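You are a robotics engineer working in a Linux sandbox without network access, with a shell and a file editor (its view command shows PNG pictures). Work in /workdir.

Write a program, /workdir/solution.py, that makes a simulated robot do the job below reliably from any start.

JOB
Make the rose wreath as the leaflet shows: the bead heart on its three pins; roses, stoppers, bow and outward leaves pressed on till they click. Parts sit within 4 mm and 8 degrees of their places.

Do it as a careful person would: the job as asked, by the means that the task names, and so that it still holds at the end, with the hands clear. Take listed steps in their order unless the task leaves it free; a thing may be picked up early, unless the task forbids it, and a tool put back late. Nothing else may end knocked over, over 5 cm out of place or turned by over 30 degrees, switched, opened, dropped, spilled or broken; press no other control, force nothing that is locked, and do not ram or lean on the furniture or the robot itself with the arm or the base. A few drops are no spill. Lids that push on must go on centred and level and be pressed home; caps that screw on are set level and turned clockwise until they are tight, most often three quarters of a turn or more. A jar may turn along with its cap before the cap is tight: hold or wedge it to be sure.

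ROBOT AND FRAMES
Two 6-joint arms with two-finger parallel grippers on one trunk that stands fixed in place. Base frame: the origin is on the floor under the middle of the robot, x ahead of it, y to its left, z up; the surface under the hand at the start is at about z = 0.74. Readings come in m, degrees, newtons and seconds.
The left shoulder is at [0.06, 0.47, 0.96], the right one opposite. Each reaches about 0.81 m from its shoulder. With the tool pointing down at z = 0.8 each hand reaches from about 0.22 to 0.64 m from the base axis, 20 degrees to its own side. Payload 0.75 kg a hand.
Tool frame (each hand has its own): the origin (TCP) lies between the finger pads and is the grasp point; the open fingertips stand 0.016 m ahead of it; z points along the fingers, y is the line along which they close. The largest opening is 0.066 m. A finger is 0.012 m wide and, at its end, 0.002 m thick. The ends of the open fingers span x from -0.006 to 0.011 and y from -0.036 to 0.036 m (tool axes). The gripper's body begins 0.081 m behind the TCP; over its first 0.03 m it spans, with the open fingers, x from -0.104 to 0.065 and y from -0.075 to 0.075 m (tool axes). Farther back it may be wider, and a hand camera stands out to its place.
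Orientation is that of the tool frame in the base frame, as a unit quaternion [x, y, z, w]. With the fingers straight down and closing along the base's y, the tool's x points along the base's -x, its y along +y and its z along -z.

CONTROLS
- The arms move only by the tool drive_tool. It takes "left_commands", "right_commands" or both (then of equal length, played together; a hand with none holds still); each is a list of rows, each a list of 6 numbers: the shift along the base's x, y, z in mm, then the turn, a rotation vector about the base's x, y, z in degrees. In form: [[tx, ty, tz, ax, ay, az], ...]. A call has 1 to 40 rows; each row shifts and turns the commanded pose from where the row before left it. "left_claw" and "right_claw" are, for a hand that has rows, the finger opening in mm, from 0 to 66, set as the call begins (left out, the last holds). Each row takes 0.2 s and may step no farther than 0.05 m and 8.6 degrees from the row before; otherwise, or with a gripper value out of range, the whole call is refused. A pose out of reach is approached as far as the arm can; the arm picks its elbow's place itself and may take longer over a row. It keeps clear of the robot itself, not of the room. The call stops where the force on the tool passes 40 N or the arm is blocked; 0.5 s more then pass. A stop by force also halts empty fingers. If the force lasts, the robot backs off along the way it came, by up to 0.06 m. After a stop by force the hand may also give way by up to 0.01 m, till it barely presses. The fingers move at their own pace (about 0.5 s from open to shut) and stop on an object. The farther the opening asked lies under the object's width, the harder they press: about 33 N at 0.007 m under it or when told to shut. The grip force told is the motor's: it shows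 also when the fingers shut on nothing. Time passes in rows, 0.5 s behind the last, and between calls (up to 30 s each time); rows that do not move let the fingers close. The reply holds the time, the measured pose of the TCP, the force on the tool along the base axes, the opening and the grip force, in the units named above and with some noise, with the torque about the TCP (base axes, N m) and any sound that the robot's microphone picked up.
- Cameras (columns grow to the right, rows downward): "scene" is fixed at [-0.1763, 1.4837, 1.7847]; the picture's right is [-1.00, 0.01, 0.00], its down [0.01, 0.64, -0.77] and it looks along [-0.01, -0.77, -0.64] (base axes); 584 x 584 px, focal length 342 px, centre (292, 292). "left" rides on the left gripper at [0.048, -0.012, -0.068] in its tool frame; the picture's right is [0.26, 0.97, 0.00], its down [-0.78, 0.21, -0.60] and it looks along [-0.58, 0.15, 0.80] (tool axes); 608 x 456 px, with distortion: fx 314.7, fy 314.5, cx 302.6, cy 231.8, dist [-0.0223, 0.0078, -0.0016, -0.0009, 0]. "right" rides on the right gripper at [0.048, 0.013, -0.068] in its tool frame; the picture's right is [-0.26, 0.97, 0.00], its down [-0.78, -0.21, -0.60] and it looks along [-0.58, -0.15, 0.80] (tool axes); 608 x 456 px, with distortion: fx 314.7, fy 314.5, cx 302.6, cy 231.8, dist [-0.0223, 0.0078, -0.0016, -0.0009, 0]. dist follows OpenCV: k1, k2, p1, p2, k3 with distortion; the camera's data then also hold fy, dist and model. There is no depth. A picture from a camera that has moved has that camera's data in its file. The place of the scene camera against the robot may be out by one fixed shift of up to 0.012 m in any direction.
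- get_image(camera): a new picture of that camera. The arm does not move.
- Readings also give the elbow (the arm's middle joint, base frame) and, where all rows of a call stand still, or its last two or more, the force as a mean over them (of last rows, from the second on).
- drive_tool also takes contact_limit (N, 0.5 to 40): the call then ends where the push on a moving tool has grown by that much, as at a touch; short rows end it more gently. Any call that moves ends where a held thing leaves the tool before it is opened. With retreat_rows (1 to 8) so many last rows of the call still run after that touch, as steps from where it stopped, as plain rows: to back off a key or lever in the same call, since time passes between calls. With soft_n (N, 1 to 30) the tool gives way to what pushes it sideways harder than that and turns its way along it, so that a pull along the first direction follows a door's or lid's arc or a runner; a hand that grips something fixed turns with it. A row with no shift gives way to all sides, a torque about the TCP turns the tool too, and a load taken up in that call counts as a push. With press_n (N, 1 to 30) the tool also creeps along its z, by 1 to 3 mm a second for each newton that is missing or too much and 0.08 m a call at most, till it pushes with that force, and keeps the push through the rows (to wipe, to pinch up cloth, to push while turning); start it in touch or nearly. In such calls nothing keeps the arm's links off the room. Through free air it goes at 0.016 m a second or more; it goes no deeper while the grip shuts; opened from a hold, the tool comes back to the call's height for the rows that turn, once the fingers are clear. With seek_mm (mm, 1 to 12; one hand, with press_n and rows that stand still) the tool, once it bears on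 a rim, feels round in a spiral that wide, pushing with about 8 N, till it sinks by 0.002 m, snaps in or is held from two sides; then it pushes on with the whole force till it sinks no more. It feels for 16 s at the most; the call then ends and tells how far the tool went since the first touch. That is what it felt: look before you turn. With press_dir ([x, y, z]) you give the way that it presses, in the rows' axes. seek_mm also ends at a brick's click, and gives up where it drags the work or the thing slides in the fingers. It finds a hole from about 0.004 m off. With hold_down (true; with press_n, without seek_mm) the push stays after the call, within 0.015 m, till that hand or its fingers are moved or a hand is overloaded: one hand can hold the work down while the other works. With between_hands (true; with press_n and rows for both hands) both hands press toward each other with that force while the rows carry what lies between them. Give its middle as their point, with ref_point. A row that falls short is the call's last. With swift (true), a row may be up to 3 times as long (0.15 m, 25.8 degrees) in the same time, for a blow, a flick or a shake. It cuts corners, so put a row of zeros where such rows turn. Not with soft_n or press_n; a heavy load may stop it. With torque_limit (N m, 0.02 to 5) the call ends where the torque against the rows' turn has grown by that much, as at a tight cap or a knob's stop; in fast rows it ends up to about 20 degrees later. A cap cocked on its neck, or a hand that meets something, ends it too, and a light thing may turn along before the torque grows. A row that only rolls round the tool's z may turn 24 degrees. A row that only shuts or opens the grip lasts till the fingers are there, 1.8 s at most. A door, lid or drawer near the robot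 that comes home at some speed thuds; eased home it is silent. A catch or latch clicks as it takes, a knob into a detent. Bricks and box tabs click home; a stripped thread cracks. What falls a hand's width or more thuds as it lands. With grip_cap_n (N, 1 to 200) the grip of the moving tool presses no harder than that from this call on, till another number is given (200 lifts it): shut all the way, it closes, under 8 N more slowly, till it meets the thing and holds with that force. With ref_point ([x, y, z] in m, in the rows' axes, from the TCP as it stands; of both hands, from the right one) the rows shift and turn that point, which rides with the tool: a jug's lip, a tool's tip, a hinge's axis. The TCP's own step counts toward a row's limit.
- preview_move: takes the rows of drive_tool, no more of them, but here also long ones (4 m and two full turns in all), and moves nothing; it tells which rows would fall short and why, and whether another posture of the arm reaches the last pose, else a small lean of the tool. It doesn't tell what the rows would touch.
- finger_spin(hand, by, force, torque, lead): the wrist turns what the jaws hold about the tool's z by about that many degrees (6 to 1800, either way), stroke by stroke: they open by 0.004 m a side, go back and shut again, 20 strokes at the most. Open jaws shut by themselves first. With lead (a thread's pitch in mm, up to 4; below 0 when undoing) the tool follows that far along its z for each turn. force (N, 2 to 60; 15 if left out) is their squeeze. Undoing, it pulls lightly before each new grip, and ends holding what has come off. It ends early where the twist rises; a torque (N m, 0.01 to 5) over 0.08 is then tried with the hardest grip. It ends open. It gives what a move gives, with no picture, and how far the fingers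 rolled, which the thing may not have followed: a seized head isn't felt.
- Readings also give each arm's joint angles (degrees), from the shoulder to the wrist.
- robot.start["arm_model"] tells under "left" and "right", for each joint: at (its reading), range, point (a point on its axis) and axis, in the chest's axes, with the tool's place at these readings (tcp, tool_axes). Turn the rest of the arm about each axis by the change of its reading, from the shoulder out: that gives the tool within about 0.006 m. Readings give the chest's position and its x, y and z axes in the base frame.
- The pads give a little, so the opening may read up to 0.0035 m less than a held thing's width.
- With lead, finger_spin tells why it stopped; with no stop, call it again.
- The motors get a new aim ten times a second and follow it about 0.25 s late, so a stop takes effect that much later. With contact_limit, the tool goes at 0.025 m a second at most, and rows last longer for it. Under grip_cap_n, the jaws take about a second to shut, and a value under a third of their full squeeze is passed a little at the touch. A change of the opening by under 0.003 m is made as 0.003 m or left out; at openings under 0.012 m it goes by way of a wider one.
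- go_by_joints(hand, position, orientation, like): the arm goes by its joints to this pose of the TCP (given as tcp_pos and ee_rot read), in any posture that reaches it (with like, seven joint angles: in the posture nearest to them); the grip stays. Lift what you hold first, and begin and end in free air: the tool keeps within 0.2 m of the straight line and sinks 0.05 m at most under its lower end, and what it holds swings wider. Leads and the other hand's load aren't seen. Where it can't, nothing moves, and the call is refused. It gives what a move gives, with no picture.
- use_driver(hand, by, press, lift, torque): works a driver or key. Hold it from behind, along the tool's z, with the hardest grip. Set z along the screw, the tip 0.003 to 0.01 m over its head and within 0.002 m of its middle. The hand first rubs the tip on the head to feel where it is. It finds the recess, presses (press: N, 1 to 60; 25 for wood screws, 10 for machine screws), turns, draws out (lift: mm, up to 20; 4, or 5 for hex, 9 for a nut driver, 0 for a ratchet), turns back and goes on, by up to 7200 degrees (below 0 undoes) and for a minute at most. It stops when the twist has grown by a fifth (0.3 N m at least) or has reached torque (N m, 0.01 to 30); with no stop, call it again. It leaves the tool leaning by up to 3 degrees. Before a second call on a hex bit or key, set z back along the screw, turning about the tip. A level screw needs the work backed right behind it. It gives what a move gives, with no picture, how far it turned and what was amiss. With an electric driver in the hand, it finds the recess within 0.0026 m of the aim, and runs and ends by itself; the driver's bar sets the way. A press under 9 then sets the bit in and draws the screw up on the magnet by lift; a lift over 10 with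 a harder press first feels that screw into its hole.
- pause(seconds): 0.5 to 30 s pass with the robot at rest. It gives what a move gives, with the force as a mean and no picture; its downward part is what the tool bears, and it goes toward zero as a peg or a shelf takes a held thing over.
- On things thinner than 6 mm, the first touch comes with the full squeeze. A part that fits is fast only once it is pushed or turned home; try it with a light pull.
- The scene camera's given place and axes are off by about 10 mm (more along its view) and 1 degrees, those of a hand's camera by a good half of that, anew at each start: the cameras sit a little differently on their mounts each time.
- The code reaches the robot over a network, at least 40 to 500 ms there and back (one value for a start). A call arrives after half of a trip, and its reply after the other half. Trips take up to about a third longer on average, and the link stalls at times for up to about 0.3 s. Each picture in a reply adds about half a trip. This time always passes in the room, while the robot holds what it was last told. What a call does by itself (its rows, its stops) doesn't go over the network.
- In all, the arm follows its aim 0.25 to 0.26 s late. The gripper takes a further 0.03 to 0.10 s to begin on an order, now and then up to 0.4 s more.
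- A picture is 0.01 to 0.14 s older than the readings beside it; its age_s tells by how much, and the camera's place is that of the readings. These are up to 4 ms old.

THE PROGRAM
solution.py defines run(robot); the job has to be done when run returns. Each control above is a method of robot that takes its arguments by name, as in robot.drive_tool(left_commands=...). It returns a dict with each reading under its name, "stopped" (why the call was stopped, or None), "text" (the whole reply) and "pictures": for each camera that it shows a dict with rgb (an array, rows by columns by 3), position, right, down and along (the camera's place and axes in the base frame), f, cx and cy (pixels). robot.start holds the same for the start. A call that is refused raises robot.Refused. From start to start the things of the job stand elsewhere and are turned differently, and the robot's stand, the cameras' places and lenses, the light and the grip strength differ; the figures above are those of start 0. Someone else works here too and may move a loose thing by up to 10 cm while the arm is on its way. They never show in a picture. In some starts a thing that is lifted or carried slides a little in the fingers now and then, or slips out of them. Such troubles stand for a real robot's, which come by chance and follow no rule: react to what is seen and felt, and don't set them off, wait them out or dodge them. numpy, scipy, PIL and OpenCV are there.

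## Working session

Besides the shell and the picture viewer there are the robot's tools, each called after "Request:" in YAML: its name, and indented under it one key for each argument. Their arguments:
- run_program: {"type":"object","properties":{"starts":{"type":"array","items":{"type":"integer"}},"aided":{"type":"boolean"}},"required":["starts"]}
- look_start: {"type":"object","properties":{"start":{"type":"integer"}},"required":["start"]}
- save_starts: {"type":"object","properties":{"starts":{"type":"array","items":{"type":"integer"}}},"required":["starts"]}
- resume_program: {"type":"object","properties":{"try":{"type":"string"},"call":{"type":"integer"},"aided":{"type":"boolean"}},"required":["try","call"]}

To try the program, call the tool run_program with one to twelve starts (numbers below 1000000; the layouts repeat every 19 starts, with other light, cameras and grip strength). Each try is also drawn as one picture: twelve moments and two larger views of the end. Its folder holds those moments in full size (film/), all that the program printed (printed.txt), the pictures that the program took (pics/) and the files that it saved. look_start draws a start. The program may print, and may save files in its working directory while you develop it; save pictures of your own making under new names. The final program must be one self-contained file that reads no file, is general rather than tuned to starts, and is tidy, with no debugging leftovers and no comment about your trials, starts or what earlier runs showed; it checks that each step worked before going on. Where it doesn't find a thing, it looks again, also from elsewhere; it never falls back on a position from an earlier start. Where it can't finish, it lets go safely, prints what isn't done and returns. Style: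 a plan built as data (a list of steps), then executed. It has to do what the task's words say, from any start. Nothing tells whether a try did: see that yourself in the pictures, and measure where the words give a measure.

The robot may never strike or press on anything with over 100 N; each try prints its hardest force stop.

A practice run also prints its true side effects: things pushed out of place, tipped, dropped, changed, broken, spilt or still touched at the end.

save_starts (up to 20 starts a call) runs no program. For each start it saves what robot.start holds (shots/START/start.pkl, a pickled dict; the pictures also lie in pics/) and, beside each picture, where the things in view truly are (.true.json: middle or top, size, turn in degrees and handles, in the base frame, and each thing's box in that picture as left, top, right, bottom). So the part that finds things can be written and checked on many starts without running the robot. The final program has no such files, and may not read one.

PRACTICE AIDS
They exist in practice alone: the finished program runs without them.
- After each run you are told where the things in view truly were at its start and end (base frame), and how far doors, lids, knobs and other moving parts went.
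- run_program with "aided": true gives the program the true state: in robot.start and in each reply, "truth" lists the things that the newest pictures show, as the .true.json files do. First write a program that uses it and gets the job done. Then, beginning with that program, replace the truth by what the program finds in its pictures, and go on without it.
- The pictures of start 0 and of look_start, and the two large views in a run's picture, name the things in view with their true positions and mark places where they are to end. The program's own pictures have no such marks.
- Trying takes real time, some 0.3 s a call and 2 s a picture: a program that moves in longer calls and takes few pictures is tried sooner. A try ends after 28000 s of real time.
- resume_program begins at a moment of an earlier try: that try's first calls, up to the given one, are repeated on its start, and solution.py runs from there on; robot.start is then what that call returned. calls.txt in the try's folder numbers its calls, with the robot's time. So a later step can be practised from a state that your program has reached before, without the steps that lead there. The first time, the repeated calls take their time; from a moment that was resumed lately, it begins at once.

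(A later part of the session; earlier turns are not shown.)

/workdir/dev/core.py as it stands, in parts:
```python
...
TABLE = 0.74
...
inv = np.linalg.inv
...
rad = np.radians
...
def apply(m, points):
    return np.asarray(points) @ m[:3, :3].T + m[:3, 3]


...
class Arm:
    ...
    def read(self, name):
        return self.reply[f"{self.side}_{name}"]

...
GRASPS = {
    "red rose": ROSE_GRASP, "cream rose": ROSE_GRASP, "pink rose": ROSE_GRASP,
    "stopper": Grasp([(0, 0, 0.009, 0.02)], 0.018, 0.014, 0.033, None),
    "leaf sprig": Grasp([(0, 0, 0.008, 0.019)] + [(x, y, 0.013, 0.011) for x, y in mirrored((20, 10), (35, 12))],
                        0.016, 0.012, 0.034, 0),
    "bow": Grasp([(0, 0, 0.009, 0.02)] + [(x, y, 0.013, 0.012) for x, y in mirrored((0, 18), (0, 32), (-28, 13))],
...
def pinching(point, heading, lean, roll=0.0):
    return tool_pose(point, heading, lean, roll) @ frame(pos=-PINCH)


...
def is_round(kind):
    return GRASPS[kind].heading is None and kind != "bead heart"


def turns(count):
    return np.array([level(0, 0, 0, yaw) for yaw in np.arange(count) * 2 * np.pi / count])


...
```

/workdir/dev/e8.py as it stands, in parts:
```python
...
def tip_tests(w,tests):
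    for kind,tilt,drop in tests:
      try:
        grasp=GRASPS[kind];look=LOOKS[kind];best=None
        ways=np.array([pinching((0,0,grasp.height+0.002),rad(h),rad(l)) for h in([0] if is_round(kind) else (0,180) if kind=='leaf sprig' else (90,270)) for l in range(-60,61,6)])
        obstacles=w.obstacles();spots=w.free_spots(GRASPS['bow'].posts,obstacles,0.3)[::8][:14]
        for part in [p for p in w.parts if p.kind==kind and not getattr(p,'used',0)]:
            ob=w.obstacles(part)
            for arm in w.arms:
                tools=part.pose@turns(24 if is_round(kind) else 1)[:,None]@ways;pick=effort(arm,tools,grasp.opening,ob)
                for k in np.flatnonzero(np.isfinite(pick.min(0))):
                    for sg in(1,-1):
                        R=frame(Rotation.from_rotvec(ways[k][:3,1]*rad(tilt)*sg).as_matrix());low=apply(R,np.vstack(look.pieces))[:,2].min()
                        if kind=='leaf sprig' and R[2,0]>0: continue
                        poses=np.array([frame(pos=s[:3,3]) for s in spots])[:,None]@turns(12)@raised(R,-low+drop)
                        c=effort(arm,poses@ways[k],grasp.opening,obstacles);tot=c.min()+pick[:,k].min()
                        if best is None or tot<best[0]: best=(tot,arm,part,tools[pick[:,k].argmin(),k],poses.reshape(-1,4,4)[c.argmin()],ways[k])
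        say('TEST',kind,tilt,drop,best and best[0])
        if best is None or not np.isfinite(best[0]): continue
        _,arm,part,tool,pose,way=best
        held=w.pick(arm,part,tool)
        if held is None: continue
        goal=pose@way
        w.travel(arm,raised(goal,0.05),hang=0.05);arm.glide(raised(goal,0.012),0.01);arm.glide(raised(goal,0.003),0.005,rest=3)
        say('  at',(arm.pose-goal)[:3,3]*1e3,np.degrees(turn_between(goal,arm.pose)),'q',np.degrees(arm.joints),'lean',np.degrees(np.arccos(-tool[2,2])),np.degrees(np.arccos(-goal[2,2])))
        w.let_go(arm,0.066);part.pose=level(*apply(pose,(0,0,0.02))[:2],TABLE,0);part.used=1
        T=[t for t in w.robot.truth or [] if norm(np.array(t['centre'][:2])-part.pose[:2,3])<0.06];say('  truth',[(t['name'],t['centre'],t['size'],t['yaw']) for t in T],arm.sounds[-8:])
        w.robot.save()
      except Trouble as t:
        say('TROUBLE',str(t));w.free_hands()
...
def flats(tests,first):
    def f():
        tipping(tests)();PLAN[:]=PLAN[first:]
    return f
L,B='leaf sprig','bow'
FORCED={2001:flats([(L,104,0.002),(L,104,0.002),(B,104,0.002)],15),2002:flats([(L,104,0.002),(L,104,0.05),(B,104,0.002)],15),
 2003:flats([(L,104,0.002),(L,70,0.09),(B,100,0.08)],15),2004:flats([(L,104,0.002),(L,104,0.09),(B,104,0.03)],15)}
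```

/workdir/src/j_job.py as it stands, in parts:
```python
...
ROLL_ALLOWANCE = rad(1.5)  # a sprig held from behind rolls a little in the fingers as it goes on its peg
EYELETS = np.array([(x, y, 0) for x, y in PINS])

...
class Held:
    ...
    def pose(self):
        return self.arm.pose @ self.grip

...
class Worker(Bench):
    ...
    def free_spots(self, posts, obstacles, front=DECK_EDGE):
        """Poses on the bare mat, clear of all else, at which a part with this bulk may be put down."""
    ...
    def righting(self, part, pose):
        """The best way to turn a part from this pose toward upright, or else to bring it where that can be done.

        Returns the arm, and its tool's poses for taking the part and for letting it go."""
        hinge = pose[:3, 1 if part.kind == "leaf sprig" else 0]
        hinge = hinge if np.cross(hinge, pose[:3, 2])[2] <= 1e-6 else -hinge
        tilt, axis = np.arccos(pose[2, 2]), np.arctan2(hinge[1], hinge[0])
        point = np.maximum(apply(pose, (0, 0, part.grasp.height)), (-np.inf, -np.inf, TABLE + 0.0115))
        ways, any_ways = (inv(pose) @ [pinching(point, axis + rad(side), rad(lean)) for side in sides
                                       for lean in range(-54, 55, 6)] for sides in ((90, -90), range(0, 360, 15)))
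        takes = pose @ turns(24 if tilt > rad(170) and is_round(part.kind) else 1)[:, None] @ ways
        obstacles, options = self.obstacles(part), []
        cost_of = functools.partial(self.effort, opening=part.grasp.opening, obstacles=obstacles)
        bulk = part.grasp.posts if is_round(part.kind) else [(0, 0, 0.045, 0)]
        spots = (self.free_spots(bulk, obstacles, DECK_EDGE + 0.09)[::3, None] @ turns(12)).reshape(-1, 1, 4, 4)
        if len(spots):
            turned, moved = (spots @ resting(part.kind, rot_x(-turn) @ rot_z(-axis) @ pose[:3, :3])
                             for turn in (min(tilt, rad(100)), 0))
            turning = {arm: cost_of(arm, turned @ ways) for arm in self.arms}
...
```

```bash
cd /workdir; for s in 2001 2002 2003 2004; do echo == $s; grep -E "^(TEST|EXAMINE|TROUBLE|FAILED|Not done|The wreath|   righting|   flat|leaf sprig \[|bow \[|Traceback)" runs/034_start$s/out.txt | sed 's/np.float64//g' | cut -c1-170 | head -$([ $s = 2002 ] && echo 20 || echo 42); done
```

```text
== 2001
TEST leaf sprig 104 0.0 12.79
TEST leaf sprig 104 0.0 38.97
TEST bow 104 0.0 31.08
leaf sprig [140.7, 97.9] left from [278.49, 203.19] cost 0.11 lean 0.0 via None call 164
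leaf sprig [140.7, -97.9] left from [232.99, 321.52] cost 8.29 lean 0.0 via [276.0, -44.0] call 193
leaf sprig [140.7, -97.9] right from [276.9, -43.99] cost 4.35 lean 22.0 via None call 212
   flat [0, (0.35), (0.87), (0.89), (0.89), (0.67), (0.88), (0.89), (0.41), (0.89), (0.89)]
EXAMINE leaf sprig [580.31, 116.75] 3 tilt 160.91 [-18.29, 5.27] score 0.89 call 264
   righting [(inf), (26.2), (16.9), (inf), (inf), (inf)] [(18.0), (18.0)] [[582.0, 139.0], [414.0, 452.0]]
TROUBLE the fingers did not get down to the leaf sprig call 271 [(None, 'snap', 0.0338, [0.586, 0.136, 0.77])]
   flat [0, (0.34), (0.88), (0.9), (0.9), (0.84), (0.9), (0.9), (0.38), (0.9), (0.9)]
EXAMINE leaf sprig [594.42, 116.82] 3 tilt 160.58 [-18.62, 5.33] score 0.9 call 313
   righting [(inf), (inf), (16.9), (inf), (inf), (inf)] [(18.0), (18.0)] [[591.0, 141.0], [417.0, 448.0]]
TROUBLE the fingers did not get down to the leaf sprig call 320 [(None, 'snap', 0.0336, [0.595, 0.139, 0.768])]
   flat [0, (0.35), (0.88), (0.91), (0.91), (0.83), (0.9), (0.9), (0.41), (0.91), (0.9)]
EXAMINE leaf sprig [603.44, 114.94] 3 tilt 160.29 [-18.92, 5.31] score 0.91 call 361
   righting [(16.6), (21.2), (17.2), (inf), (inf), (inf)] [(36.0), (64.0)] [[603.0, 144.0], [289.0, 244.0]]
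   flat [0, (0.84), (0.56), (0.54), (0.53), (0.29), (0.52), (0.52), (0.56), (0.55), (0.54)]
EXAMINE leaf sprig [258.54, 242.93] 3 tilt 0.0 [0.0, 0.0] score 0.84 call 387
leaf sprig [39.3, 150.1] left from [300.99, 241.72] cost 0.09 lean 0.0 via None call 387
TROUBLE no leaf sprig is in sight and in reach call 414 [(None, 'snap', 0.066, [0.422, 0.207, 0.839])]
   flat [0, (0.33), (0.85), (0.86), (0.86), (0.84), (0.86), (0.86), (0.86), (0.86), (0.86)]
EXAMINE leaf sprig [546.75, -80.31] 3 tilt 161.02 [-17.88, 6.16] score 0.86 call 457
   righting [(inf), (inf), (inf), (inf), (inf), (inf)] [(54.0), (154.0)] [[546.0, -62.0], [276.0, 186.0]]
TROUBLE the leaf sprig has tipped over where no hand can right it call 457 [(None, 'snap', 0.066, [0.48, -0.043, 0.851])]
   flat [0, (0.32), (0.86), (0.86), (0.86), (0.85), (0.86), (0.86), (0.86), (0.86), (0.86)]
EXAMINE leaf sprig [547.0, -83.05] 3 tilt 161.33 [-17.66, 5.88] score 0.86 call 499
   righting [(inf), (inf), (inf), (inf), (inf), (inf)] [(54.0), (154.0)] [[546.0, -63.0], [276.0, 187.0]]
TROUBLE the leaf sprig has tipped over where no hand can right it call 499 [(None, 'snap', 0.066, [0.478, -0.048, 0.85])]
TROUBLE no leaf sprig is in sight and in reach call 527 [(None, 'snap', 0.066, [0.233, 0.218, 1.026])]
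   flat [0, (0.32), (0.85), (0.87), (0.87), (0.86), (0.87), (0.87), (0.86), (0.87), (0.87)]
EXAMINE leaf sprig [546.75, -80.31] 3 tilt 161.16 [-17.75, 6.1] score 0.87 call 569
   righting [(inf), (inf), (inf), (inf), (inf), (inf)] [(54.0), (154.0)] [[546.0, -62.0], [276.0, 187.0]]
TROUBLE the leaf sprig has tipped over where no hand can right it call 569 [(None, 'snap', 0.066, [0.479, -0.045, 0.853])]
   flat [0, (0.33), (0.86), (0.86), (0.86), (0.85), (0.86), (0.86), (0.85), (0.86), (0.86)]
EXAMINE leaf sprig [545.0, -81.05] 3 tilt 161.25 [-17.59, 6.29] score 0.86 call 611
   righting [(inf), (inf), (inf), (inf), (inf), (inf)] [(54.0), (154.0)] [[546.0, -63.0], [276.0, 187.0]]
TROUBLE the leaf sprig has tipped over where no hand can right it call 611 [(None, 'snap', 0.066, [0.477, -0.046, 0.847])]
TROUBLE no leaf sprig is in sight and in reach call 639 [(None, 'snap', 0.066, [0.231, 0.221, 1.027])]
   flat [0, (0.31), (0.85), (0.86), (0.86), (0.85), (0.86), (0.86), (0.85), (0.86), (0.86)]
EXAMINE leaf sprig [546.75, -80.31] 3 tilt 161.13 [-17.7, 6.32] score 0.86 call 682
   righting [(inf), (inf), (inf), (inf), (inf), (inf)] [(54.0), (154.0)] [[546.0, -63.0], [276.0, 187.0]]
== 2002
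TEST leaf sprig 104 0.0 inf
TEST leaf sprig 104 0.05 26.44
TEST bow 104 0.0 inf
leaf sprig [140.7, 97.9] left from [241.81, 328.25] cost 0.24 lean 8.0 via None call 134
leaf sprig [140.7, -97.9] left from [611.72, 255.82] cost 9.87 lean 0.0 via [244.0, 164.0] call 162
leaf sprig [140.7, -97.9] left from [244.83, 163.45] cost 4.41 lean 27.0 via None call 179
leaf sprig [39.3, 150.1] left from [241.35, 232.85] cost 1.08 lean 8.0 via None call 217
   flat [0, (0.32), (0.8), (0.88), (0.88), (0.78), (0.88), (0.88), (0.88), (0.88), (0.88)]
EXAMINE leaf sprig [315.0, -41.05] 3 tilt 160.86 [-18.21, 5.7] score 0.88 call 253
   righting [(inf), (8.1), (16.3), (inf), (7.4), (15.8)] [(0.0), (0.0)] [[304.0, -25.0], [441.0, -432.0]]
TROUBLE the fingers did not get down to the leaf sprig call 258 [(None, '', 0.0336, [0.304, -0.022, 0.769])]
   flat [0, (0.31), (0.84), (0.88), (0.88), (0.75), (0.88), (0.88), (0.88), (0.88), (0.88)]
EXAMINE leaf sprig [315.28, -42.76] 3 tilt 160.77 [-18.27, 5.79] score 0.88 call 298
   righting [(inf), (6.0), (16.3), (inf), (6.2), (16.2)] [(6.0), (6.0)] [[303.0, -24.0], [395.0, 375.0]]
   flat [0, (0.31), (0.91), (0.92), (0.92), (0.87), (0.92), (0.92), (0.82), (0.92), (0.92)]
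EXAMINE leaf sprig [375.82, 365.0] 3 tilt 161.47 [-17.84, 4.86] score 0.92 call 320
   righting [(0.9), (5.9), (15.9), (inf), (inf), (inf)] [(48.0), (52.0)] [[404.0, 379.0], [355.0, 420.0]]
   flat [0, (0.92), (0.6), (0.56), (0.55), (0.28), (0.55), (0.55), (0.58), (0.58), (0.57)]
EXAMINE leaf sprig [323.03, 419.71] 3 tilt 0.0 [0.0, -0.0] score 0.92 call 341
leaf sprig [39.3, -150.1] left from [368.56, 418.7] cost 4.61 lean 25.0 via None call 341
== 2003
TEST leaf sprig 104 0.0 6.74
TROUBLE the leaf sprig is no longer where it was
TEST leaf sprig 70 0.09 1.07
TEST bow 100 0.08 6.75
leaf sprig [140.7, 97.9] left from [270.6, 180.74] cost 0.08 lean 0.0 via None call 152
leaf sprig [140.7, -97.9] left from [580.08, 355.77] cost 7.24 lean 32.0 via None call 180
leaf sprig [39.3, 150.1] left from [235.81, 314.43] cost 0.07 lean 0.0 via None call 218
leaf sprig [39.3, -150.1] right from [377.32, -210.59] cost 17.94 lean 22.0 via [308.0, -92.0] call 245
leaf sprig [39.3, -150.1] right from [308.86, -93.13] cost 0.09 lean 0.0 via None call 263
   flat [0, (0.39), (0.72), (0.72), (0.55), (0.7), (0.65), (0.39), (0.7), (0.59), (0.28)]
EXAMINE bow [590.0, 21.07] 3 tilt 156.33 [23.64, -1.14] score 0.72 call 307
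   righting [(inf), (inf), (19.7), (inf), (inf), (26.2)] [(42.0), (42.0)] [[581.0, 30.0], [378.0, 412.0]]
TROUBLE the fingers did not get down to the bow call 313 [(None, 'snap', 0.0341, [0.584, 0.028, 0.766])]
   flat [0, (0.4), (0.74), (0.74), (0.24), (0.69), (0.71), (0.23), (0.73), (0.39), (0.25)]
EXAMINE bow [588.61, 30.87] 3 tilt 156.02 [23.97, -0.51] score 0.74 call 355
   righting [(inf), (inf), (18.5), (inf), (inf), (inf)] [(30.0), (30.0)] [[574.0, 42.0], [397.0, 398.0]]
TROUBLE the fingers did not get down to the bow call 361 [(None, 'snap', 0.0341, [0.576, 0.04, 0.765])]
   flat [0, (0.4), (0.73), (0.72), (0.4), (0.7), (0.7), (0.26), (0.73), (0.71), (0.24)]
EXAMINE bow [582.86, 41.52] 3 tilt 155.97 [24.02, -0.44] score 0.73 call 403
   righting [(inf), (inf), (18.4), (inf), (inf), (inf)] [(36.0), (36.0)] [[571.0, 51.0], [406.0, 364.0]]
TROUBLE the fingers did not get down to the bow call 409 [(None, 'snap', 0.0341, [0.573, 0.049, 0.766])]
   flat [0, (0.41), (0.73), (0.73), (0.28), (0.72), (0.72), (0.28), (0.73), (0.32), (0.24)]
EXAMINE bow [578.29, 50.02] 3 tilt 155.55 [24.45, 0.04] score 0.73 call 450
   righting [(inf), (22.4), (19.8), (inf), (inf), (inf)] [(30.0), (30.0)] [[566.0, 62.0], [396.0, 445.0]]
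TROUBLE the fingers did not get down to the bow call 456 [(None, 'snap', 0.0341, [0.568, 0.06, 0.764])]
   flat [0, (0.41), (0.74), (0.74), (0.29), (0.74), (0.74), (0.23), (0.74), (0.33), (0.27)]
EXAMINE bow [571.74, 55.88] 3 tilt 155.65 [24.35, 0.34] score 0.74 call 498
   righting [(inf), (14.4), (22.6), (inf), (inf), (inf)] [(24.0), (24.0)] [[562.0, 65.0], [553.0, 378.0]]
TROUBLE the fingers did not get down to the bow call 504 [(None, 'snap', 0.0339, [0.565, 0.065, 0.766])]
   flat [0, (0.45), (0.75), (0.75), (0.28), (0.75), (0.75), (0.35), (0.74), (0.27), (0.25)]
EXAMINE bow [569.33, 64.48] 3 tilt 156.03 [23.92, 1.46] score 0.75 call 545
   righting [(inf), (11.9), (20.8), (inf), (inf), (inf)] [(18.0), (18.0)] [[563.0, 72.0], [275.0, -71.0]]
TROUBLE the fingers did not get down to the bow call 552 [(None, 'snap', 0.0341, [0.566, 0.071, 0.767])]
   flat [0, (0.48), (0.73), (0.73), (0.3), (0.73), (0.73), (0.41), (0.72), (0.29), (0.25)]
EXAMINE bow [565.26, 70.48] 3 tilt 155.99 [23.88, 2.3] score 0.73 call 593
   righting [(inf), (12.8), (20.8), (inf), (inf), (inf)] [(18.0), (18.0)] [[559.0, 78.0], [275.0, -71.0]]
TROUBLE the fingers did not get down to the bow call 599 [(None, 'snap', 0.0341, [0.562, 0.077, 0.768])]
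   flat [0, (0.45), (0.73), (0.73), (0.3), (0.72), (0.73), (0.48), (0.73), (0.35), (0.27)]
EXAMINE bow [554.2, 76.18] 3 tilt 155.85 [24.15, 0.35] score 0.73 call 641
   righting [(inf), (8.7), (20.3), (inf), (inf), (inf)] [(12.0), (12.0)] [[550.0, 87.0], [403.0, 458.0]]
TROUBLE the fingers did not get down to the bow call 647 [(None, 'snap', 0.0337, [0.553, 0.086, 0.766])]
   flat [0, (0.46), (0.74), (0.74), (0.32), (0.73), (0.73), (0.55), (0.73), (0.32), (0.25)]
== 2004
TEST leaf sprig 104 0.0 10.46
TEST leaf sprig 104 0.09 inf
TEST bow 104 0.03 9.66
leaf sprig [140.7, 97.9] left from [279.58, 287.66] cost 0.06 lean 0.0 via None call 148
leaf sprig [140.7, -97.9] left from [615.8, 515.49] cost 6.74 lean 27.0 via None call 176
leaf sprig [39.3, 150.1] left from [253.18, 152.0] cost 0.05 lean 0.0 via None call 216
   flat [0, (0.36), (0.69), (0.91), (0.91), (0.44), (0.88), (0.91), (0.44), (0.91), (0.91)]
EXAMINE leaf sprig [331.0, 260.95] 3 tilt 161.09 [-18.08, 5.35] score 0.91 call 252
   righting [(8.7), (6.5), (17.1), (inf), (inf), (inf)] [(0.0), (0.0)] [[336.0, 280.0], [292.0, 269.0]]
   flat [0, (0.37), (0.45), (0.92), (0.92), (0.2), (0.92), (0.92), (0.52), (0.92), (0.92)]
EXAMINE leaf sprig [290.93, 289.06] 3 tilt 161.94 [-17.64, 3.74] score 0.92 call 276
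   righting [(1.5), (6.5), (16.5), (inf), (inf), (inf)] [(54.0), (46.0)] [[290.0, 258.0], [304.0, 269.0]]
   flat [0, (0.9), (0.53), (0.52), (0.51), (0.26), (0.51), (0.51), (0.48), (0.53), (0.53)]
EXAMINE leaf sprig [277.13, 284.93] 3 tilt 0.0 [0.0, -0.0] score 0.9 call 297
leaf sprig [39.3, -150.1] left from [314.71, 263.85] cost 5.48 lean 25.0 via None call 297
bow [-126.0, 0.0] right from [444.26, -286.76] cost 0.4 lean 8.0 via None call 324
TROUBLE the bow is no longer where it was call 328 [(None, '', 0.0341, [0.438, -0.286, 0.813])]
   flat [0, (0.46), (0.78), (0.78), (0.43), (0.78), (0.76), (0.25), (0.78), (0.77), (0.26)]
EXAMINE bow [450.64, -281.75] 3 tilt 156.33 [23.67, -0.24] score 0.78 call 368
   righting [(inf), (inf), (inf), (3.6), (6.0), (16.1)] [(42.0), (58.0)] [[445.0, -290.0], [302.0, -455.0]]
TROUBLE the fingers did not get down to the bow call 374 [(None, '', 0.0343, [0.447, -0.288, 0.765])]
   flat [0, (0.46), (0.78), (0.78), (0.45), (0.78), (0.76), (0.28), (0.78), (0.76), (0.28)]
EXAMINE bow [448.3, -287.58] 3 tilt 156.31 [23.69, -0.2] score 0.78 call 412
   righting [(inf), (inf), (inf), (7.3), (8.0), (18.2)] [(42.0), (58.0)] [[442.0, -299.0], [429.0, -332.0]]
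TROUBLE the fingers did not get down to the bow call 418 [(None, '', 0.0341, [0.444, -0.298, 0.761])]
   flat [0, (0.44), (0.79), (0.8), (0.39), (0.79), (0.78), (0.29), (0.79), (0.75), (0.28)]
EXAMINE bow [446.31, -291.71] 3 tilt 156.26 [23.74, -0.14] score 0.8 call 458
   righting [(inf), (inf), (inf), (10.6), (8.1), (18.2)] [(0.0), (0.0)] [[436.0, -290.0], [415.0, -335.0]]
TROUBLE the fingers did not get down to the bow call 464 [(None, '', 0.0336, [0.439, -0.29, 0.766])]
   flat [0, (0.43), (0.78), (0.78), (0.35), (0.79), (0.78), (0.29), (0.77), (0.64), (0.28)]
EXAMINE bow [446.45, -289.67] 3 tilt 156.11 [23.89, 0.06] score 0.79 call 503
   righting [(inf), (inf), (inf), (3.5), (9.1), (16.4)] [(42.0), (58.0)] [[436.0, -287.0], [286.0, -465.0]]
TROUBLE the fingers did not get down to the bow call 510 [(None, '', 0.0341, [0.439, -0.287, 0.765])]
   flat [0, (0.46), (0.78), (0.78), (0.42), (0.78), (0.75), (0.25), (0.78), (0.77), (0.26)]
EXAMINE bow [441.33, -289.02] 3 tilt 156.55 [23.45, -0.11] score 0.78 call 552
   righting [(inf), (inf), (inf), (8.9), (9.2), (17.9)] [(54.0), (46.0)] [[436.0, -297.0], [463.0, -365.0]]
TROUBLE the fingers did not get down to the bow call 559 [(None, '', 0.0343, [0.438, -0.296, 0.763])]
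   flat [0, (0.45), (0.79), (0.79), (0.44), (0.79), (0.72), (0.26), (0.79), (0.78), (0.29)]
EXAMINE bow [440.86, -294.97] 3 tilt 156.11 [23.89, -0.06] score 0.79 call 597
   righting [(inf), (inf), (inf), (8.9), (9.2), (17.4)] [(42.0), (58.0)] [[435.0, -304.0], [317.0, -460.0]]
TROUBLE the fingers did not get down to the bow call 603 [(None, '', 0.0341, [0.436, -0.303, 0.761])]
   flat [0, (0.46), (0.77), (0.77), (0.42), (0.77), (0.76), (0.3), (0.75), (0.5), (0.28)]
```

```bash
cd /workdir; python3 - <<'E'
import sys;sys.path.insert(0,'/tmp');from ed import *
p='src/j_job.py'
s=open(p).read()
a=s.index('        hinge = pose[:3, 1 if');b=s.index('        takes = pose @ turns(24')
s=s[:a]+'''        point, hinge = FACE_DOWN_PINCHES.get(part.kind, ((0, 0, part.grasp.height), 0))
        tilt, axis = np.arccos(pose[2, 2]), np.arctan2(pose[1, hinge], pose[0, hinge])
        point = np.maximum(apply(pose, point), (-np.inf, -np.inf, TABLE + 0.0115))
        ways, any_ways = (inv(pose) @ [pinching(point, axis + rad(side), rad(lean)) for side in range(90, 450, stride)
                                       for lean in range(-54, 55, 6)]
                          for stride in (180, 15 if is_round(part.kind) else 180))
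'''+s[b:]
open(p,'w').write(s)
sub(p,'''EYELETS = np''','''# Where a part that lies face down is pinched to turn it over, and along which of its axes the fingers close.
FACE_DOWN_PINCHES = {"leaf sprig": ((-0.003, 0, 0.012), 1), "bow": ((-0.002, 0.03, 0.0095), 0)}
EYELETS = np''')
e='dev/e8.py'
sub(e,"w.free_spots(GRASPS['bow'].posts,obstacles,0.3)[::8][:14]","w.free_spots([(0,0,0.05,0)],obstacles,0.28)[::5][:20]")
s=open(e).read();s=s[:s.index('FORCED={2001')]+"FORCED={s:flats([(B,100,0.02),(L,100,0.004),(L,100,0.03)],15) for s in range(2001,2020)}\n";open(e,'w').write(s)
E
python3 dev/build.py dev/rec.py dev/e8.py; sed -n '/def righting/,/# -- pressing on/p' src/j_job.py | grep -v '#dbg'
```

```text
    def righting(self, part, pose):
        """The best way to turn a part from this pose toward upright, or else to bring it where that can be done.

        Returns the arm, and its tool's poses for taking the part and for letting it go."""
        point, hinge = FACE_DOWN_PINCHES.get(part.kind, ((0, 0, part.grasp.height), 0))
        tilt, axis = np.arccos(pose[2, 2]), np.arctan2(pose[1, hinge], pose[0, hinge])
        point = np.maximum(apply(pose, point), (-np.inf, -np.inf, TABLE + 0.0115))
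        ways, any_ways = (inv(pose) @ [pinching(point, axis + rad(side), rad(lean)) for side in range(90, 450, stride)
                                       for lean in range(-54, 55, 6)]
                          for stride in (180, 15 if is_round(part.kind) else 180))
        takes = pose @ turns(24 if tilt > rad(170) and is_round(part.kind) else 1)[:, None] @ ways
        obstacles, options = self.obstacles(part), []
        cost_of = functools.partial(self.effort, opening=part.grasp.opening, obstacles=obstacles)
        bulk = part.grasp.posts if is_round(part.kind) else [(0, 0, 0.045, 0)]
        spots = (self.free_spots(bulk, obstacles, DECK_EDGE + 0.09)[::3, None] @ turns(12)).reshape(-1, 1, 4, 4)
        if len(spots):
            turned, moved = (spots @ resting(part.kind, rot_x(-turn) @ rot_z(-axis) @ pose[:3, :3])
                             for turn in (min(tilt, rad(100)), 0))
            turning = {arm: cost_of(arm, turned @ ways) for arm in self.arms}
            moving = {arm: cost_of(arm, moved @ ways) for arm in self.arms}
            onward = RELAY_COST + np.min([(moving[arm] + turning[arm].min(0)).min(1) for arm in self.arms], 0)
            for arm in self.arms:
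                take = cost_of(arm, takes)
                for ends, costs in ((turned, turning[arm]), (moved, moving[arm] + onward[:, None])):
                    i, way = np.unravel_index((take.min(0) + costs).argmin(), costs.shape)
                    options.append((take[:, way].min() + costs[i, way], arm, takes[take[:, way].argmin(), way],
                                    ends[i, 0] @ ways[way]))
                take = cost_of(arm, pose @ any_ways)  # just to move the part, the fingers may close on it askew
                puts = moved[:, 0] @ any_ways[take.argmin()]
                costs = 2 * RELAY_COST + take.min() + cost_of(arm, puts) + onward
                options.append((costs.min(), arm, pose @ any_ways[take.argmin()], puts[costs.argmin()]))
        cost, *best = min(options, key=lambda option: option[0], default=[np.inf])
        if not np.isfinite(cost):
            raise Trouble(f"the {part.kind} has tipped over where no hand can right it")
        return best

    def stand_up(self, part):
        """Make sure that a part stands upright, or turn it so far that way that it topples upright or onto its side."""
        pose = self.examine(part)
        part.sure = pose[2, 2] > 0.99
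        if not part.sure:
            arm, take, put = self.righting(part, pose)
            self.travel(arm, hover(take), claw=part.grasp.opening)
            self.take(arm, part, take).clear_deck()
            self.travel(arm, raised(put, 0.04), hang=0.05)
            arm.glide(raised(put, 0.012), 0.01)
            arm.glide(raised(put, 0.002), 0.005, rest=3)
            part.lie_about(arm.pose @ inv(take) @ pose)
            self.let_go(arm, part.grasp.opening)

    # -- pressing on
```

Request:
run_program:
  starts: [2003,2004,2005,2006]

```text
start 2003: the program ran to its end; ended at 1155 s after 616 calls; force stops 0; side effects: none; picture: runs/035_start2003/film.png
truly, at the start (base frame, m): pegged heart form middle [0.392, 0.07, 0.762], turned -90.0 degrees; leaf sprig middle [0.248, 0.315, 0.75], turned -99.0 degrees; leaf sprig middle [0.284, 0.184, 0.75], turned -96.0 degrees; leaf sprig middle [0.53, 0.524, 0.75], turned 87.0 degrees; leaf sprig middle [0.541, 0.395, 0.75], turned 154.0 degrees; eyelet bead heart middle [0.359, 0.421, 0.747], turned -91.0 degrees; cream silk rose middle [0.359, -0.233, 0.76], turned 15.0 degrees; cream silk rose middle [0.489, -0.276, 0.76], turned -3.0 degrees; cream silk rose middle [0.349, -0.165, 0.76], turned -85.0 degrees; pink silk rose middle [0.596, -0.058, 0.76], turned -75.0 degrees; pink silk rose middle [0.285, -0.348, 0.76], turned -128.0 degrees; red silk rose middle [0.487, -0.183, 0.76], turned 65.0 degrees; red silk rose middle [0.596, -0.365, 0.76], turned -97.0 degrees; pink silk rose middle [0.555, -0.282, 0.76], turned -80.0 degrees; pink silk rose middle [0.603, -0.146, 0.76], turned -164.0 degrees; pink silk rose middle [0.357, -0.335, 0.76], turned 172.0 degrees
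truly, at the end (base frame, m): pegged heart form middle [0.389, 0.071, 0.762], turned -91.0 degrees; leaf sprig middle [0.537, -0.036, 0.774], turned -114.0 degrees; leaf sprig middle [0.54, 0.175, 0.774], turned -68.0 degrees; leaf sprig middle [0.415, -0.099, 0.774], turned 170.0 degrees; leaf sprig middle [0.417, 0.239, 0.774], turned 11.0 degrees; eyelet bead heart middle [0.359, 0.421, 0.747], turned -91.0 degrees; cream silk rose middle [0.359, -0.233, 0.76], turned 15.0 degrees; cream silk rose middle [0.489, -0.276, 0.76], turned -3.0 degrees; cream silk rose middle [0.349, -0.165, 0.76], turned -85.0 degrees; pink silk rose middle [0.596, -0.058, 0.76], turned -75.0 degrees; pink silk rose middle [0.285, -0.348, 0.76], turned -128.0 degrees; red silk rose middle [0.487, -0.183, 0.76], turned 65.0 degrees; red silk rose middle [0.596, -0.365, 0.76], turned -97.0 degrees; pink silk rose middle [0.555, -0.282, 0.76], turned -80.0 degrees; pink silk rose middle [0.603, -0.146, 0.76], turned -164.0 degrees; pink silk rose middle [0.357, -0.335, 0.76], turned 172.0 degrees

start 2004: the program ran to its end; ended at 1788 s after 921 calls; force stops 0; side effects: none; picture: runs/035_start2004/film.png
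truly, at the start (base frame, m): pegged heart form middle [0.392, 0.07, 0.762], turned -90.0 degrees; leaf sprig middle [0.297, 0.294, 0.75], turned -82.0 degrees; leaf sprig middle [0.27, 0.158, 0.75], turned -80.0 degrees; leaf sprig middle [0.603, 0.535, 0.75], turned 24.0 degrees; leaf sprig middle [0.565, 0.427, 0.75], turned -44.0 degrees; eyelet bead heart middle [0.357, 0.423, 0.747], turned -85.0 degrees; cream silk rose middle [0.342, -0.219, 0.76], turned -80.0 degrees; cream silk rose middle [0.269, -0.174, 0.76], turned 48.0 degrees; cream silk rose middle [0.542, -0.344, 0.76], turned -52.0 degrees; pink silk rose middle [0.378, -0.406, 0.76], turned 24.0 degrees; pink silk rose middle [0.637, -0.204, 0.76], turned -133.0 degrees; red silk rose middle [0.248, -0.382, 0.76], turned -45.0 degrees; red silk rose middle [0.555, -0.242, 0.76], turned 90.0 degrees; pink silk rose middle [0.364, -0.145, 0.76], turned -65.0 degrees; pink silk rose middle [0.591, -0.093, 0.76], turned -101.0 degrees; pink silk rose middle [0.339, -0.299, 0.76], turned 74.0 degrees
truly, at the end (base frame, m): pegged heart form middle [0.39, 0.069, 0.762], turned -89.0 degrees; leaf sprig middle [0.536, 0.18, 0.774], turned -65.0 degrees; leaf sprig middle [0.411, 0.239, 0.774], turned 13.0 degrees; leaf sprig middle [0.542, -0.032, 0.774], turned -114.0 degrees; leaf sprig middle [0.423, -0.1, 0.774], turned 171.0 degrees; eyelet bead heart middle [0.357, 0.423, 0.747], turned -85.0 degrees; cream silk rose middle [0.342, -0.219, 0.76], turned -80.0 degrees; cream silk rose middle [0.269, -0.174, 0.76], turned 48.0 degrees; cream silk rose middle [0.542, -0.344, 0.76], turned -52.0 degrees; pink silk rose middle [0.378, -0.406, 0.76], turned 24.0 degrees; pink silk rose middle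 [0.637, -0.204, 0.76], turned -133.0 degrees; red silk rose middle [0.248, -0.382, 0.76], turned -45.0 degrees; red silk rose middle [0.555, -0.242, 0.76], turned 90.0 degrees; pink silk rose middle [0.364, -0.145, 0.76], turned -65.0 degrees; pink silk rose middle [0.591, -0.093, 0.76], turned -101.0 degrees; pink silk rose middle [0.339, -0.299, 0.76], turned 74.0 degrees

start 2005: the program ran to its end; ended at 936 s after 505 calls; force stops 0; side effects: none; picture: runs/035_start2005/film.png
truly, at the start (base frame, m): pegged heart form middle [0.392, 0.07, 0.762], turned -90.0 degrees; leaf sprig middle [0.272, 0.334, 0.75], turned -80.0 degrees; leaf sprig middle [0.319, 0.212, 0.75], turned -115.0 degrees; leaf sprig middle [0.576, 0.523, 0.75], turned -166.0 degrees; leaf sprig middle [0.576, 0.303, 0.75], turned -76.0 degrees; eyelet bead heart middle [0.37, 0.408, 0.747], turned -90.0 degrees; cream silk rose middle [0.5, -0.229, 0.76], turned -27.0 degrees; cream silk rose middle [0.261, -0.155, 0.76], turned -43.0 degrees; cream silk rose middle [0.632, -0.36, 0.76], turned 4.0 degrees; pink silk rose middle [0.261, -0.235, 0.76], turned 51.0 degrees; pink silk rose middle [0.425, -0.147, 0.76], turned 102.0 degrees; red silk rose middle [0.238, -0.357, 0.76], turned 151.0 degrees; red silk rose middle [0.404, -0.24, 0.76], turned -127.0 degrees; pink silk rose middle [0.341, -0.155, 0.76], turned -121.0 degrees; pink silk rose middle [0.505, -0.324, 0.76], turned 10.0 degrees; pink silk rose middle [0.343, -0.335, 0.76], turned 33.0 degrees
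truly, at the end (base frame, m): pegged heart form middle [0.39, 0.07, 0.762], turned -89.0 degrees; leaf sprig middle [0.412, 0.24, 0.774], turned 13.0 degrees; leaf sprig middle [0.542, -0.031, 0.774], turned -111.0 degrees; leaf sprig middle [0.422, -0.099, 0.774], turned 172.0 degrees; leaf sprig middle [0.537, 0.18, 0.774], turned -66.0 degrees; eyelet bead heart middle [0.37, 0.408, 0.747], turned -90.0 degrees; cream silk rose middle [0.5, -0.229, 0.76], turned -27.0 degrees; cream silk rose middle [0.261, -0.155, 0.76], turned -43.0 degrees; cream silk rose middle [0.632, -0.36, 0.76], turned 4.0 degrees; pink silk rose middle [0.261, -0.235, 0.76], turned 51.0 degrees; pink silk rose middle [0.424, -0.148, 0.76], turned 101.0 degrees; red silk rose middle [0.238, -0.357, 0.76], turned 151.0 degrees; red silk rose middle [0.404, -0.24, 0.76], turned -127.0 degrees; pink silk rose middle [0.341, -0.155, 0.76], turned -121.0 degrees; pink silk rose middle [0.505, -0.324, 0.76], turned 10.0 degrees; pink silk rose middle [0.343, -0.335, 0.76], turned 33.0 degrees

start 2006: the program ran to its end; ended at 1413 s after 716 calls; force stops 0; side effects: none; picture: runs/035_start2006/film.png
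truly, at the start (base frame, m): pegged heart form middle [0.392, 0.07, 0.762], turned -90.0 degrees; leaf sprig middle [0.247, 0.297, 0.75], turned -79.0 degrees; leaf sprig middle [0.257, 0.196, 0.75], turned -81.0 degrees; leaf sprig middle [0.645, 0.536, 0.75], turned 41.0 degrees; leaf sprig middle [0.61, 0.313, 0.75], turned -59.0 degrees; eyelet bead heart middle [0.353, 0.426, 0.747], turned -87.0 degrees; cream silk rose middle [0.347, -0.262, 0.76], turned -67.0 degrees; cream silk rose middle [0.255, -0.156, 0.76], turned -53.0 degrees; cream silk rose middle [0.617, -0.257, 0.76], turned -25.0 degrees; pink silk rose middle [0.243, -0.235, 0.76], turned 4.0 degrees; pink silk rose middle [0.536, -0.154, 0.76], turned -159.0 degrees; red silk rose middle [0.267, -0.309, 0.76], turned -124.0 degrees; red silk rose middle [0.536, -0.247, 0.76], turned 87.0 degrees; pink silk rose middle [0.358, -0.169, 0.76], turned -118.0 degrees; pink silk rose middle [0.436, -0.24, 0.76], turned -15.0 degrees; pink silk rose middle [0.258, -0.389, 0.76], turned -107.0 degrees
truly, at the end (base frame, m): pegged heart form middle [0.393, 0.07, 0.762], turned -89.0 degrees; leaf sprig middle [0.544, -0.033, 0.774], turned -114.0 degrees; leaf sprig middle [0.54, 0.179, 0.774], turned -66.0 degrees; leaf sprig middle [0.416, 0.239, 0.774], turned 13.0 degrees; leaf sprig middle [0.587, -0.025, 0.745], turned 63.0 degrees; eyelet bead heart middle [0.353, 0.426, 0.747], turned -87.0 degrees; cream silk rose middle [0.347, -0.262, 0.76], turned -67.0 degrees; cream silk rose middle [0.255, -0.156, 0.76], turned -53.0 degrees; cream silk rose middle [0.617, -0.257, 0.76], turned -25.0 degrees; pink silk rose middle [0.243, -0.235, 0.76], turned 4.0 degrees; pink silk rose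 middle [0.536, -0.154, 0.76], turned -159.0 degrees; red silk rose middle [0.267, -0.309, 0.76], turned -124.0 degrees; red silk rose middle [0.536, -0.247, 0.76], turned 87.0 degrees; pink silk rose middle [0.358, -0.169, 0.76], turned -118.0 degrees; pink silk rose middle [0.436, -0.24, 0.76], turned -15.0 degrees; pink silk rose middle [0.258, -0.389, 0.76], turned -107.0 degrees
```

```bash
cd /workdir; for s in 2003 2004 2005 2006; do echo == $s; grep -E "^(TEST|EXAMINE|TROUBLE|FAILED|Not done|The wreath|   righting|Traceback)" runs/035_start$s/out.txt | sed 's/np.float64//g' | cut -c1-130 | head -30; done
```

```text
== 2003
TEST bow 100 0.02 2.49
TEST leaf sprig 100 0.0 3.82
TEST leaf sprig 100 0.03 5.91
TROUBLE the leaf sprig is no longer where it was call 199 [(None, 'snap', 0.0341, [0.361, 0.529, 0.824])]
TROUBLE the leaf sprig is no longer where it was call 233 [(None, 'snap', 0.0341, [0.384, 0.34, 0.817])]
TROUBLE the leaf sprig is no longer where it was call 265 [(None, 'snap', 0.0341, [0.231, 0.319, 0.819])]
EXAMINE leaf sprig [314.95, 556.06] 3 tilt 162.19 [-17.4, 3.67] score 0.88 call 365
   righting [(3.9), (6.3), (16.3), (inf), (inf), (inf)] [(24.0), (76.0)] [[345.0, 545.0], [277.0, 277.0]]
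EXAMINE leaf sprig [275.19, 308.68] 3 tilt 0.0 [0.0, 0.0] score 0.89 call 387
EXAMINE leaf sprig [375.97, 392.75] 3 tilt 161.38 [-18.22, 3.72] score 0.91 call 424
   righting [(3.4), (6.3), (16.3), (inf), (inf), (inf)] [(30.0), (70.0)] [[380.0, 360.0], [277.0, 278.0]]
EXAMINE leaf sprig [276.49, 307.58] 3 tilt 0.0 [0.0, -0.0] score 0.89 call 446
TROUBLE the bow is no longer where it was call 488 [(None, 'snap', 0.0339, [0.374, -0.477, 0.815])]
EXAMINE bow [378.0, -469.07] 3 tilt 156.26 [23.74, -0.3] score 0.82 call 527
   righting [(inf), (inf), (inf), (16.2), (6.2), (16.2)] [(0.0), (0.0)] [[350.0, -458.0], [299.0, -109.0]]
EXAMINE bow [278.22, -126.1] 3 tilt 155.59 [24.39, -0.83] score 0.86 call 550
   righting [(inf), (inf), (inf), (1.2), (6.2), (16.2)] [(36.0), (64.0)] [[305.0, -104.0], [292.0, -478.0]]
EXAMINE bow [275.11, -472.49] 3 tilt 0.0 [0.0, 0.0] score 0.83 call 573
The wreath is finished.
== 2004
TEST bow 100 0.02 8.07
TEST leaf sprig 100 0.0 6.79
TEST leaf sprig 100 0.03 12.41
TROUBLE the bow is no longer where it was call 302 [(None, 'snap', 0.0338, [0.27, -0.503, 0.829])]
TROUBLE the bow is no longer where it was call 335 [(None, 'snap', 0.0338, [0.272, -0.515, 0.817])]
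TROUBLE the bow is no longer where it was call 367 [(None, 'snap', 0.0338, [0.27, -0.508, 0.818])]
TROUBLE the bow is no longer where it was call 399 [(None, 'snap', 0.0338, [0.271, -0.514, 0.822])]
TROUBLE the bow is no longer where it was call 432 [(None, 'snap', 0.0338, [0.271, -0.512, 0.816])]
TROUBLE the bow is no longer where it was call 464 [(None, 'snap', 0.0338, [0.271, -0.508, 0.817])]
TROUBLE the bow is no longer where it was call 496 [(None, 'snap', 0.0338, [0.268, -0.512, 0.82])]
TROUBLE the bow is no longer where it was call 529 [(None, 'snap', 0.0338, [0.268, -0.532, 0.819])]
TROUBLE the bow is no longer where it was call 561 [(None, 'snap', 0.0338, [0.27, -0.513, 0.82])]
TROUBLE the bow is no longer where it was call 593 [(None, 'snap', 0.0338, [0.268, -0.511, 0.821])]
TROUBLE the bow is no longer where it was call 626 [(None, 'snap', 0.0338, [0.27, -0.514, 0.818])]
TROUBLE the bow did not go on its peg call 745 [(None, '', 0.0113, [0.266, 0.07, 0.809])]
TROUBLE the bow did not go on its peg call 867 [(None, '', 0.0113, [0.265, 0.074, 0.809])]
TROUBLE the bow is no longer where it was call 902 [(None, '', 0.0341, [0.26, -0.51, 0.816])]
FAILED bow
Not done: 1 x bow
== 2005
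TEST bow 100 0.02 4.33
TEST leaf sprig 100 0.0 4.2
TEST leaf sprig 100 0.03 5.3
TROUBLE the leaf sprig is no longer where it was call 165 [(None, '', 0.0339, [0.336, 0.601, 0.814])]
EXAMINE leaf sprig [324.43, 585.54] 3 tilt 162.58 [-16.86, 4.25] score 0.88 call 316
   righting [(1.5), (6.9), (16.9), (inf), (inf), (inf)] [(42.0), (58.0)] [[348.0, 610.0], [398.0, 410.0]]
EXAMINE leaf sprig [373.72, 395.56] 3 tilt 0.0 [0.0, -0.0] score 0.85 call 339
TROUBLE the bow is no longer where it was call 379 [(None, '', 0.0339, [0.373, -0.478, 0.818])]
EXAMINE bow [369.32, -482.51] 3 tilt 156.04 [23.96, 0.0] score 0.79 call 417
   righting [(inf), (inf), (inf), (15.8), (7.4), (17.4)] [(6.0), (6.0)] [[383.0, -503.0], [332.0, -424.0]]
EXAMINE bow [307.67, -414.25] 3 tilt 156.57 [23.43, 0.14] score 0.84 call 438
   righting [(inf), (inf), (inf), (0.9), (5.9), (15.9)] [(42.0), (58.0)] [[337.0, -426.0], [293.0, -430.0]]
EXAMINE bow [274.89, -423.84] 3 tilt 0.0 [-0.0, 0.0] score 0.82 call 459
The wreath is finished.
== 2006
TEST bow 100 0.02 4.51
TEST leaf sprig 100 0.0 15.44
TEST leaf sprig 100 0.03 inf
TROUBLE the leaf sprig is no longer where it was call 186 [(None, 'snap', 0.0341, [0.236, 0.298, 0.829])]
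EXAMINE leaf sprig [598.0, -16.0] 3 tilt 160.68 [-18.77, 4.4] score 0.85 call 317
   righting [(inf), (inf), (inf), (inf), (inf), (inf)] [(54.0), (154.0)] [[581.0, -8.0], [275.0, -37.0]]
TROUBLE the leaf sprig has tipped over where no hand can right it call 317 [(None, '', 0.066, [0.468, -0.034, 0.852])]
TROUBLE no leaf sprig is in sight and in reach call 345 [(None, 'snap', 0.0657, [0.23, 0.222, 1.026])]
TROUBLE no leaf sprig is in sight and in reach call 374 [(None, 'snap', 0.0657, [0.23, 0.262, 1.027])]
TROUBLE no leaf sprig is in sight and in reach call 404 [(None, 'snap', 0.0657, [0.231, 0.181, 1.025])]
TROUBLE no leaf sprig is in sight and in reach call 433 [(None, 'snap', 0.0657, [0.23, 0.219, 1.026])]
TROUBLE no leaf sprig is in sight and in reach call 462 [(None, 'snap', 0.0657, [0.231, 0.262, 1.025])]
TROUBLE no leaf sprig is in sight and in reach call 492 [(None, 'snap', 0.0657, [0.23, 0.181, 1.024])]
TROUBLE no leaf sprig is in sight and in reach call 521 [(None, 'snap', 0.0657, [0.233, 0.221, 1.025])]
TROUBLE no leaf sprig is in sight and in reach call 550 [(None, 'snap', 0.0657, [0.232, 0.262, 1.026])]
TROUBLE no leaf sprig is in sight and in reach call 580 [(None, 'snap', 0.0657, [0.232, 0.181, 1.024])]
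TROUBLE no leaf sprig is in sight and in reach call 609 [(None, 'snap', 0.0657, [0.232, 0.221, 1.024])]
TROUBLE no leaf sprig is in sight and in reach call 638 [(None, 'snap', 0.0657, [0.231, 0.262, 1.026])]
TROUBLE no leaf sprig is in sight and in reach call 668 [(None, 'snap', 0.0657, [0.232, 0.18, 1.024])]
TROUBLE no leaf sprig is in sight and in reach call 697 [(None, 'snap', 0.0657, [0.23, 0.222, 1.023])]
FAILED leaf sprig
Not done: 1 x leaf sprig, 1 x bow
```

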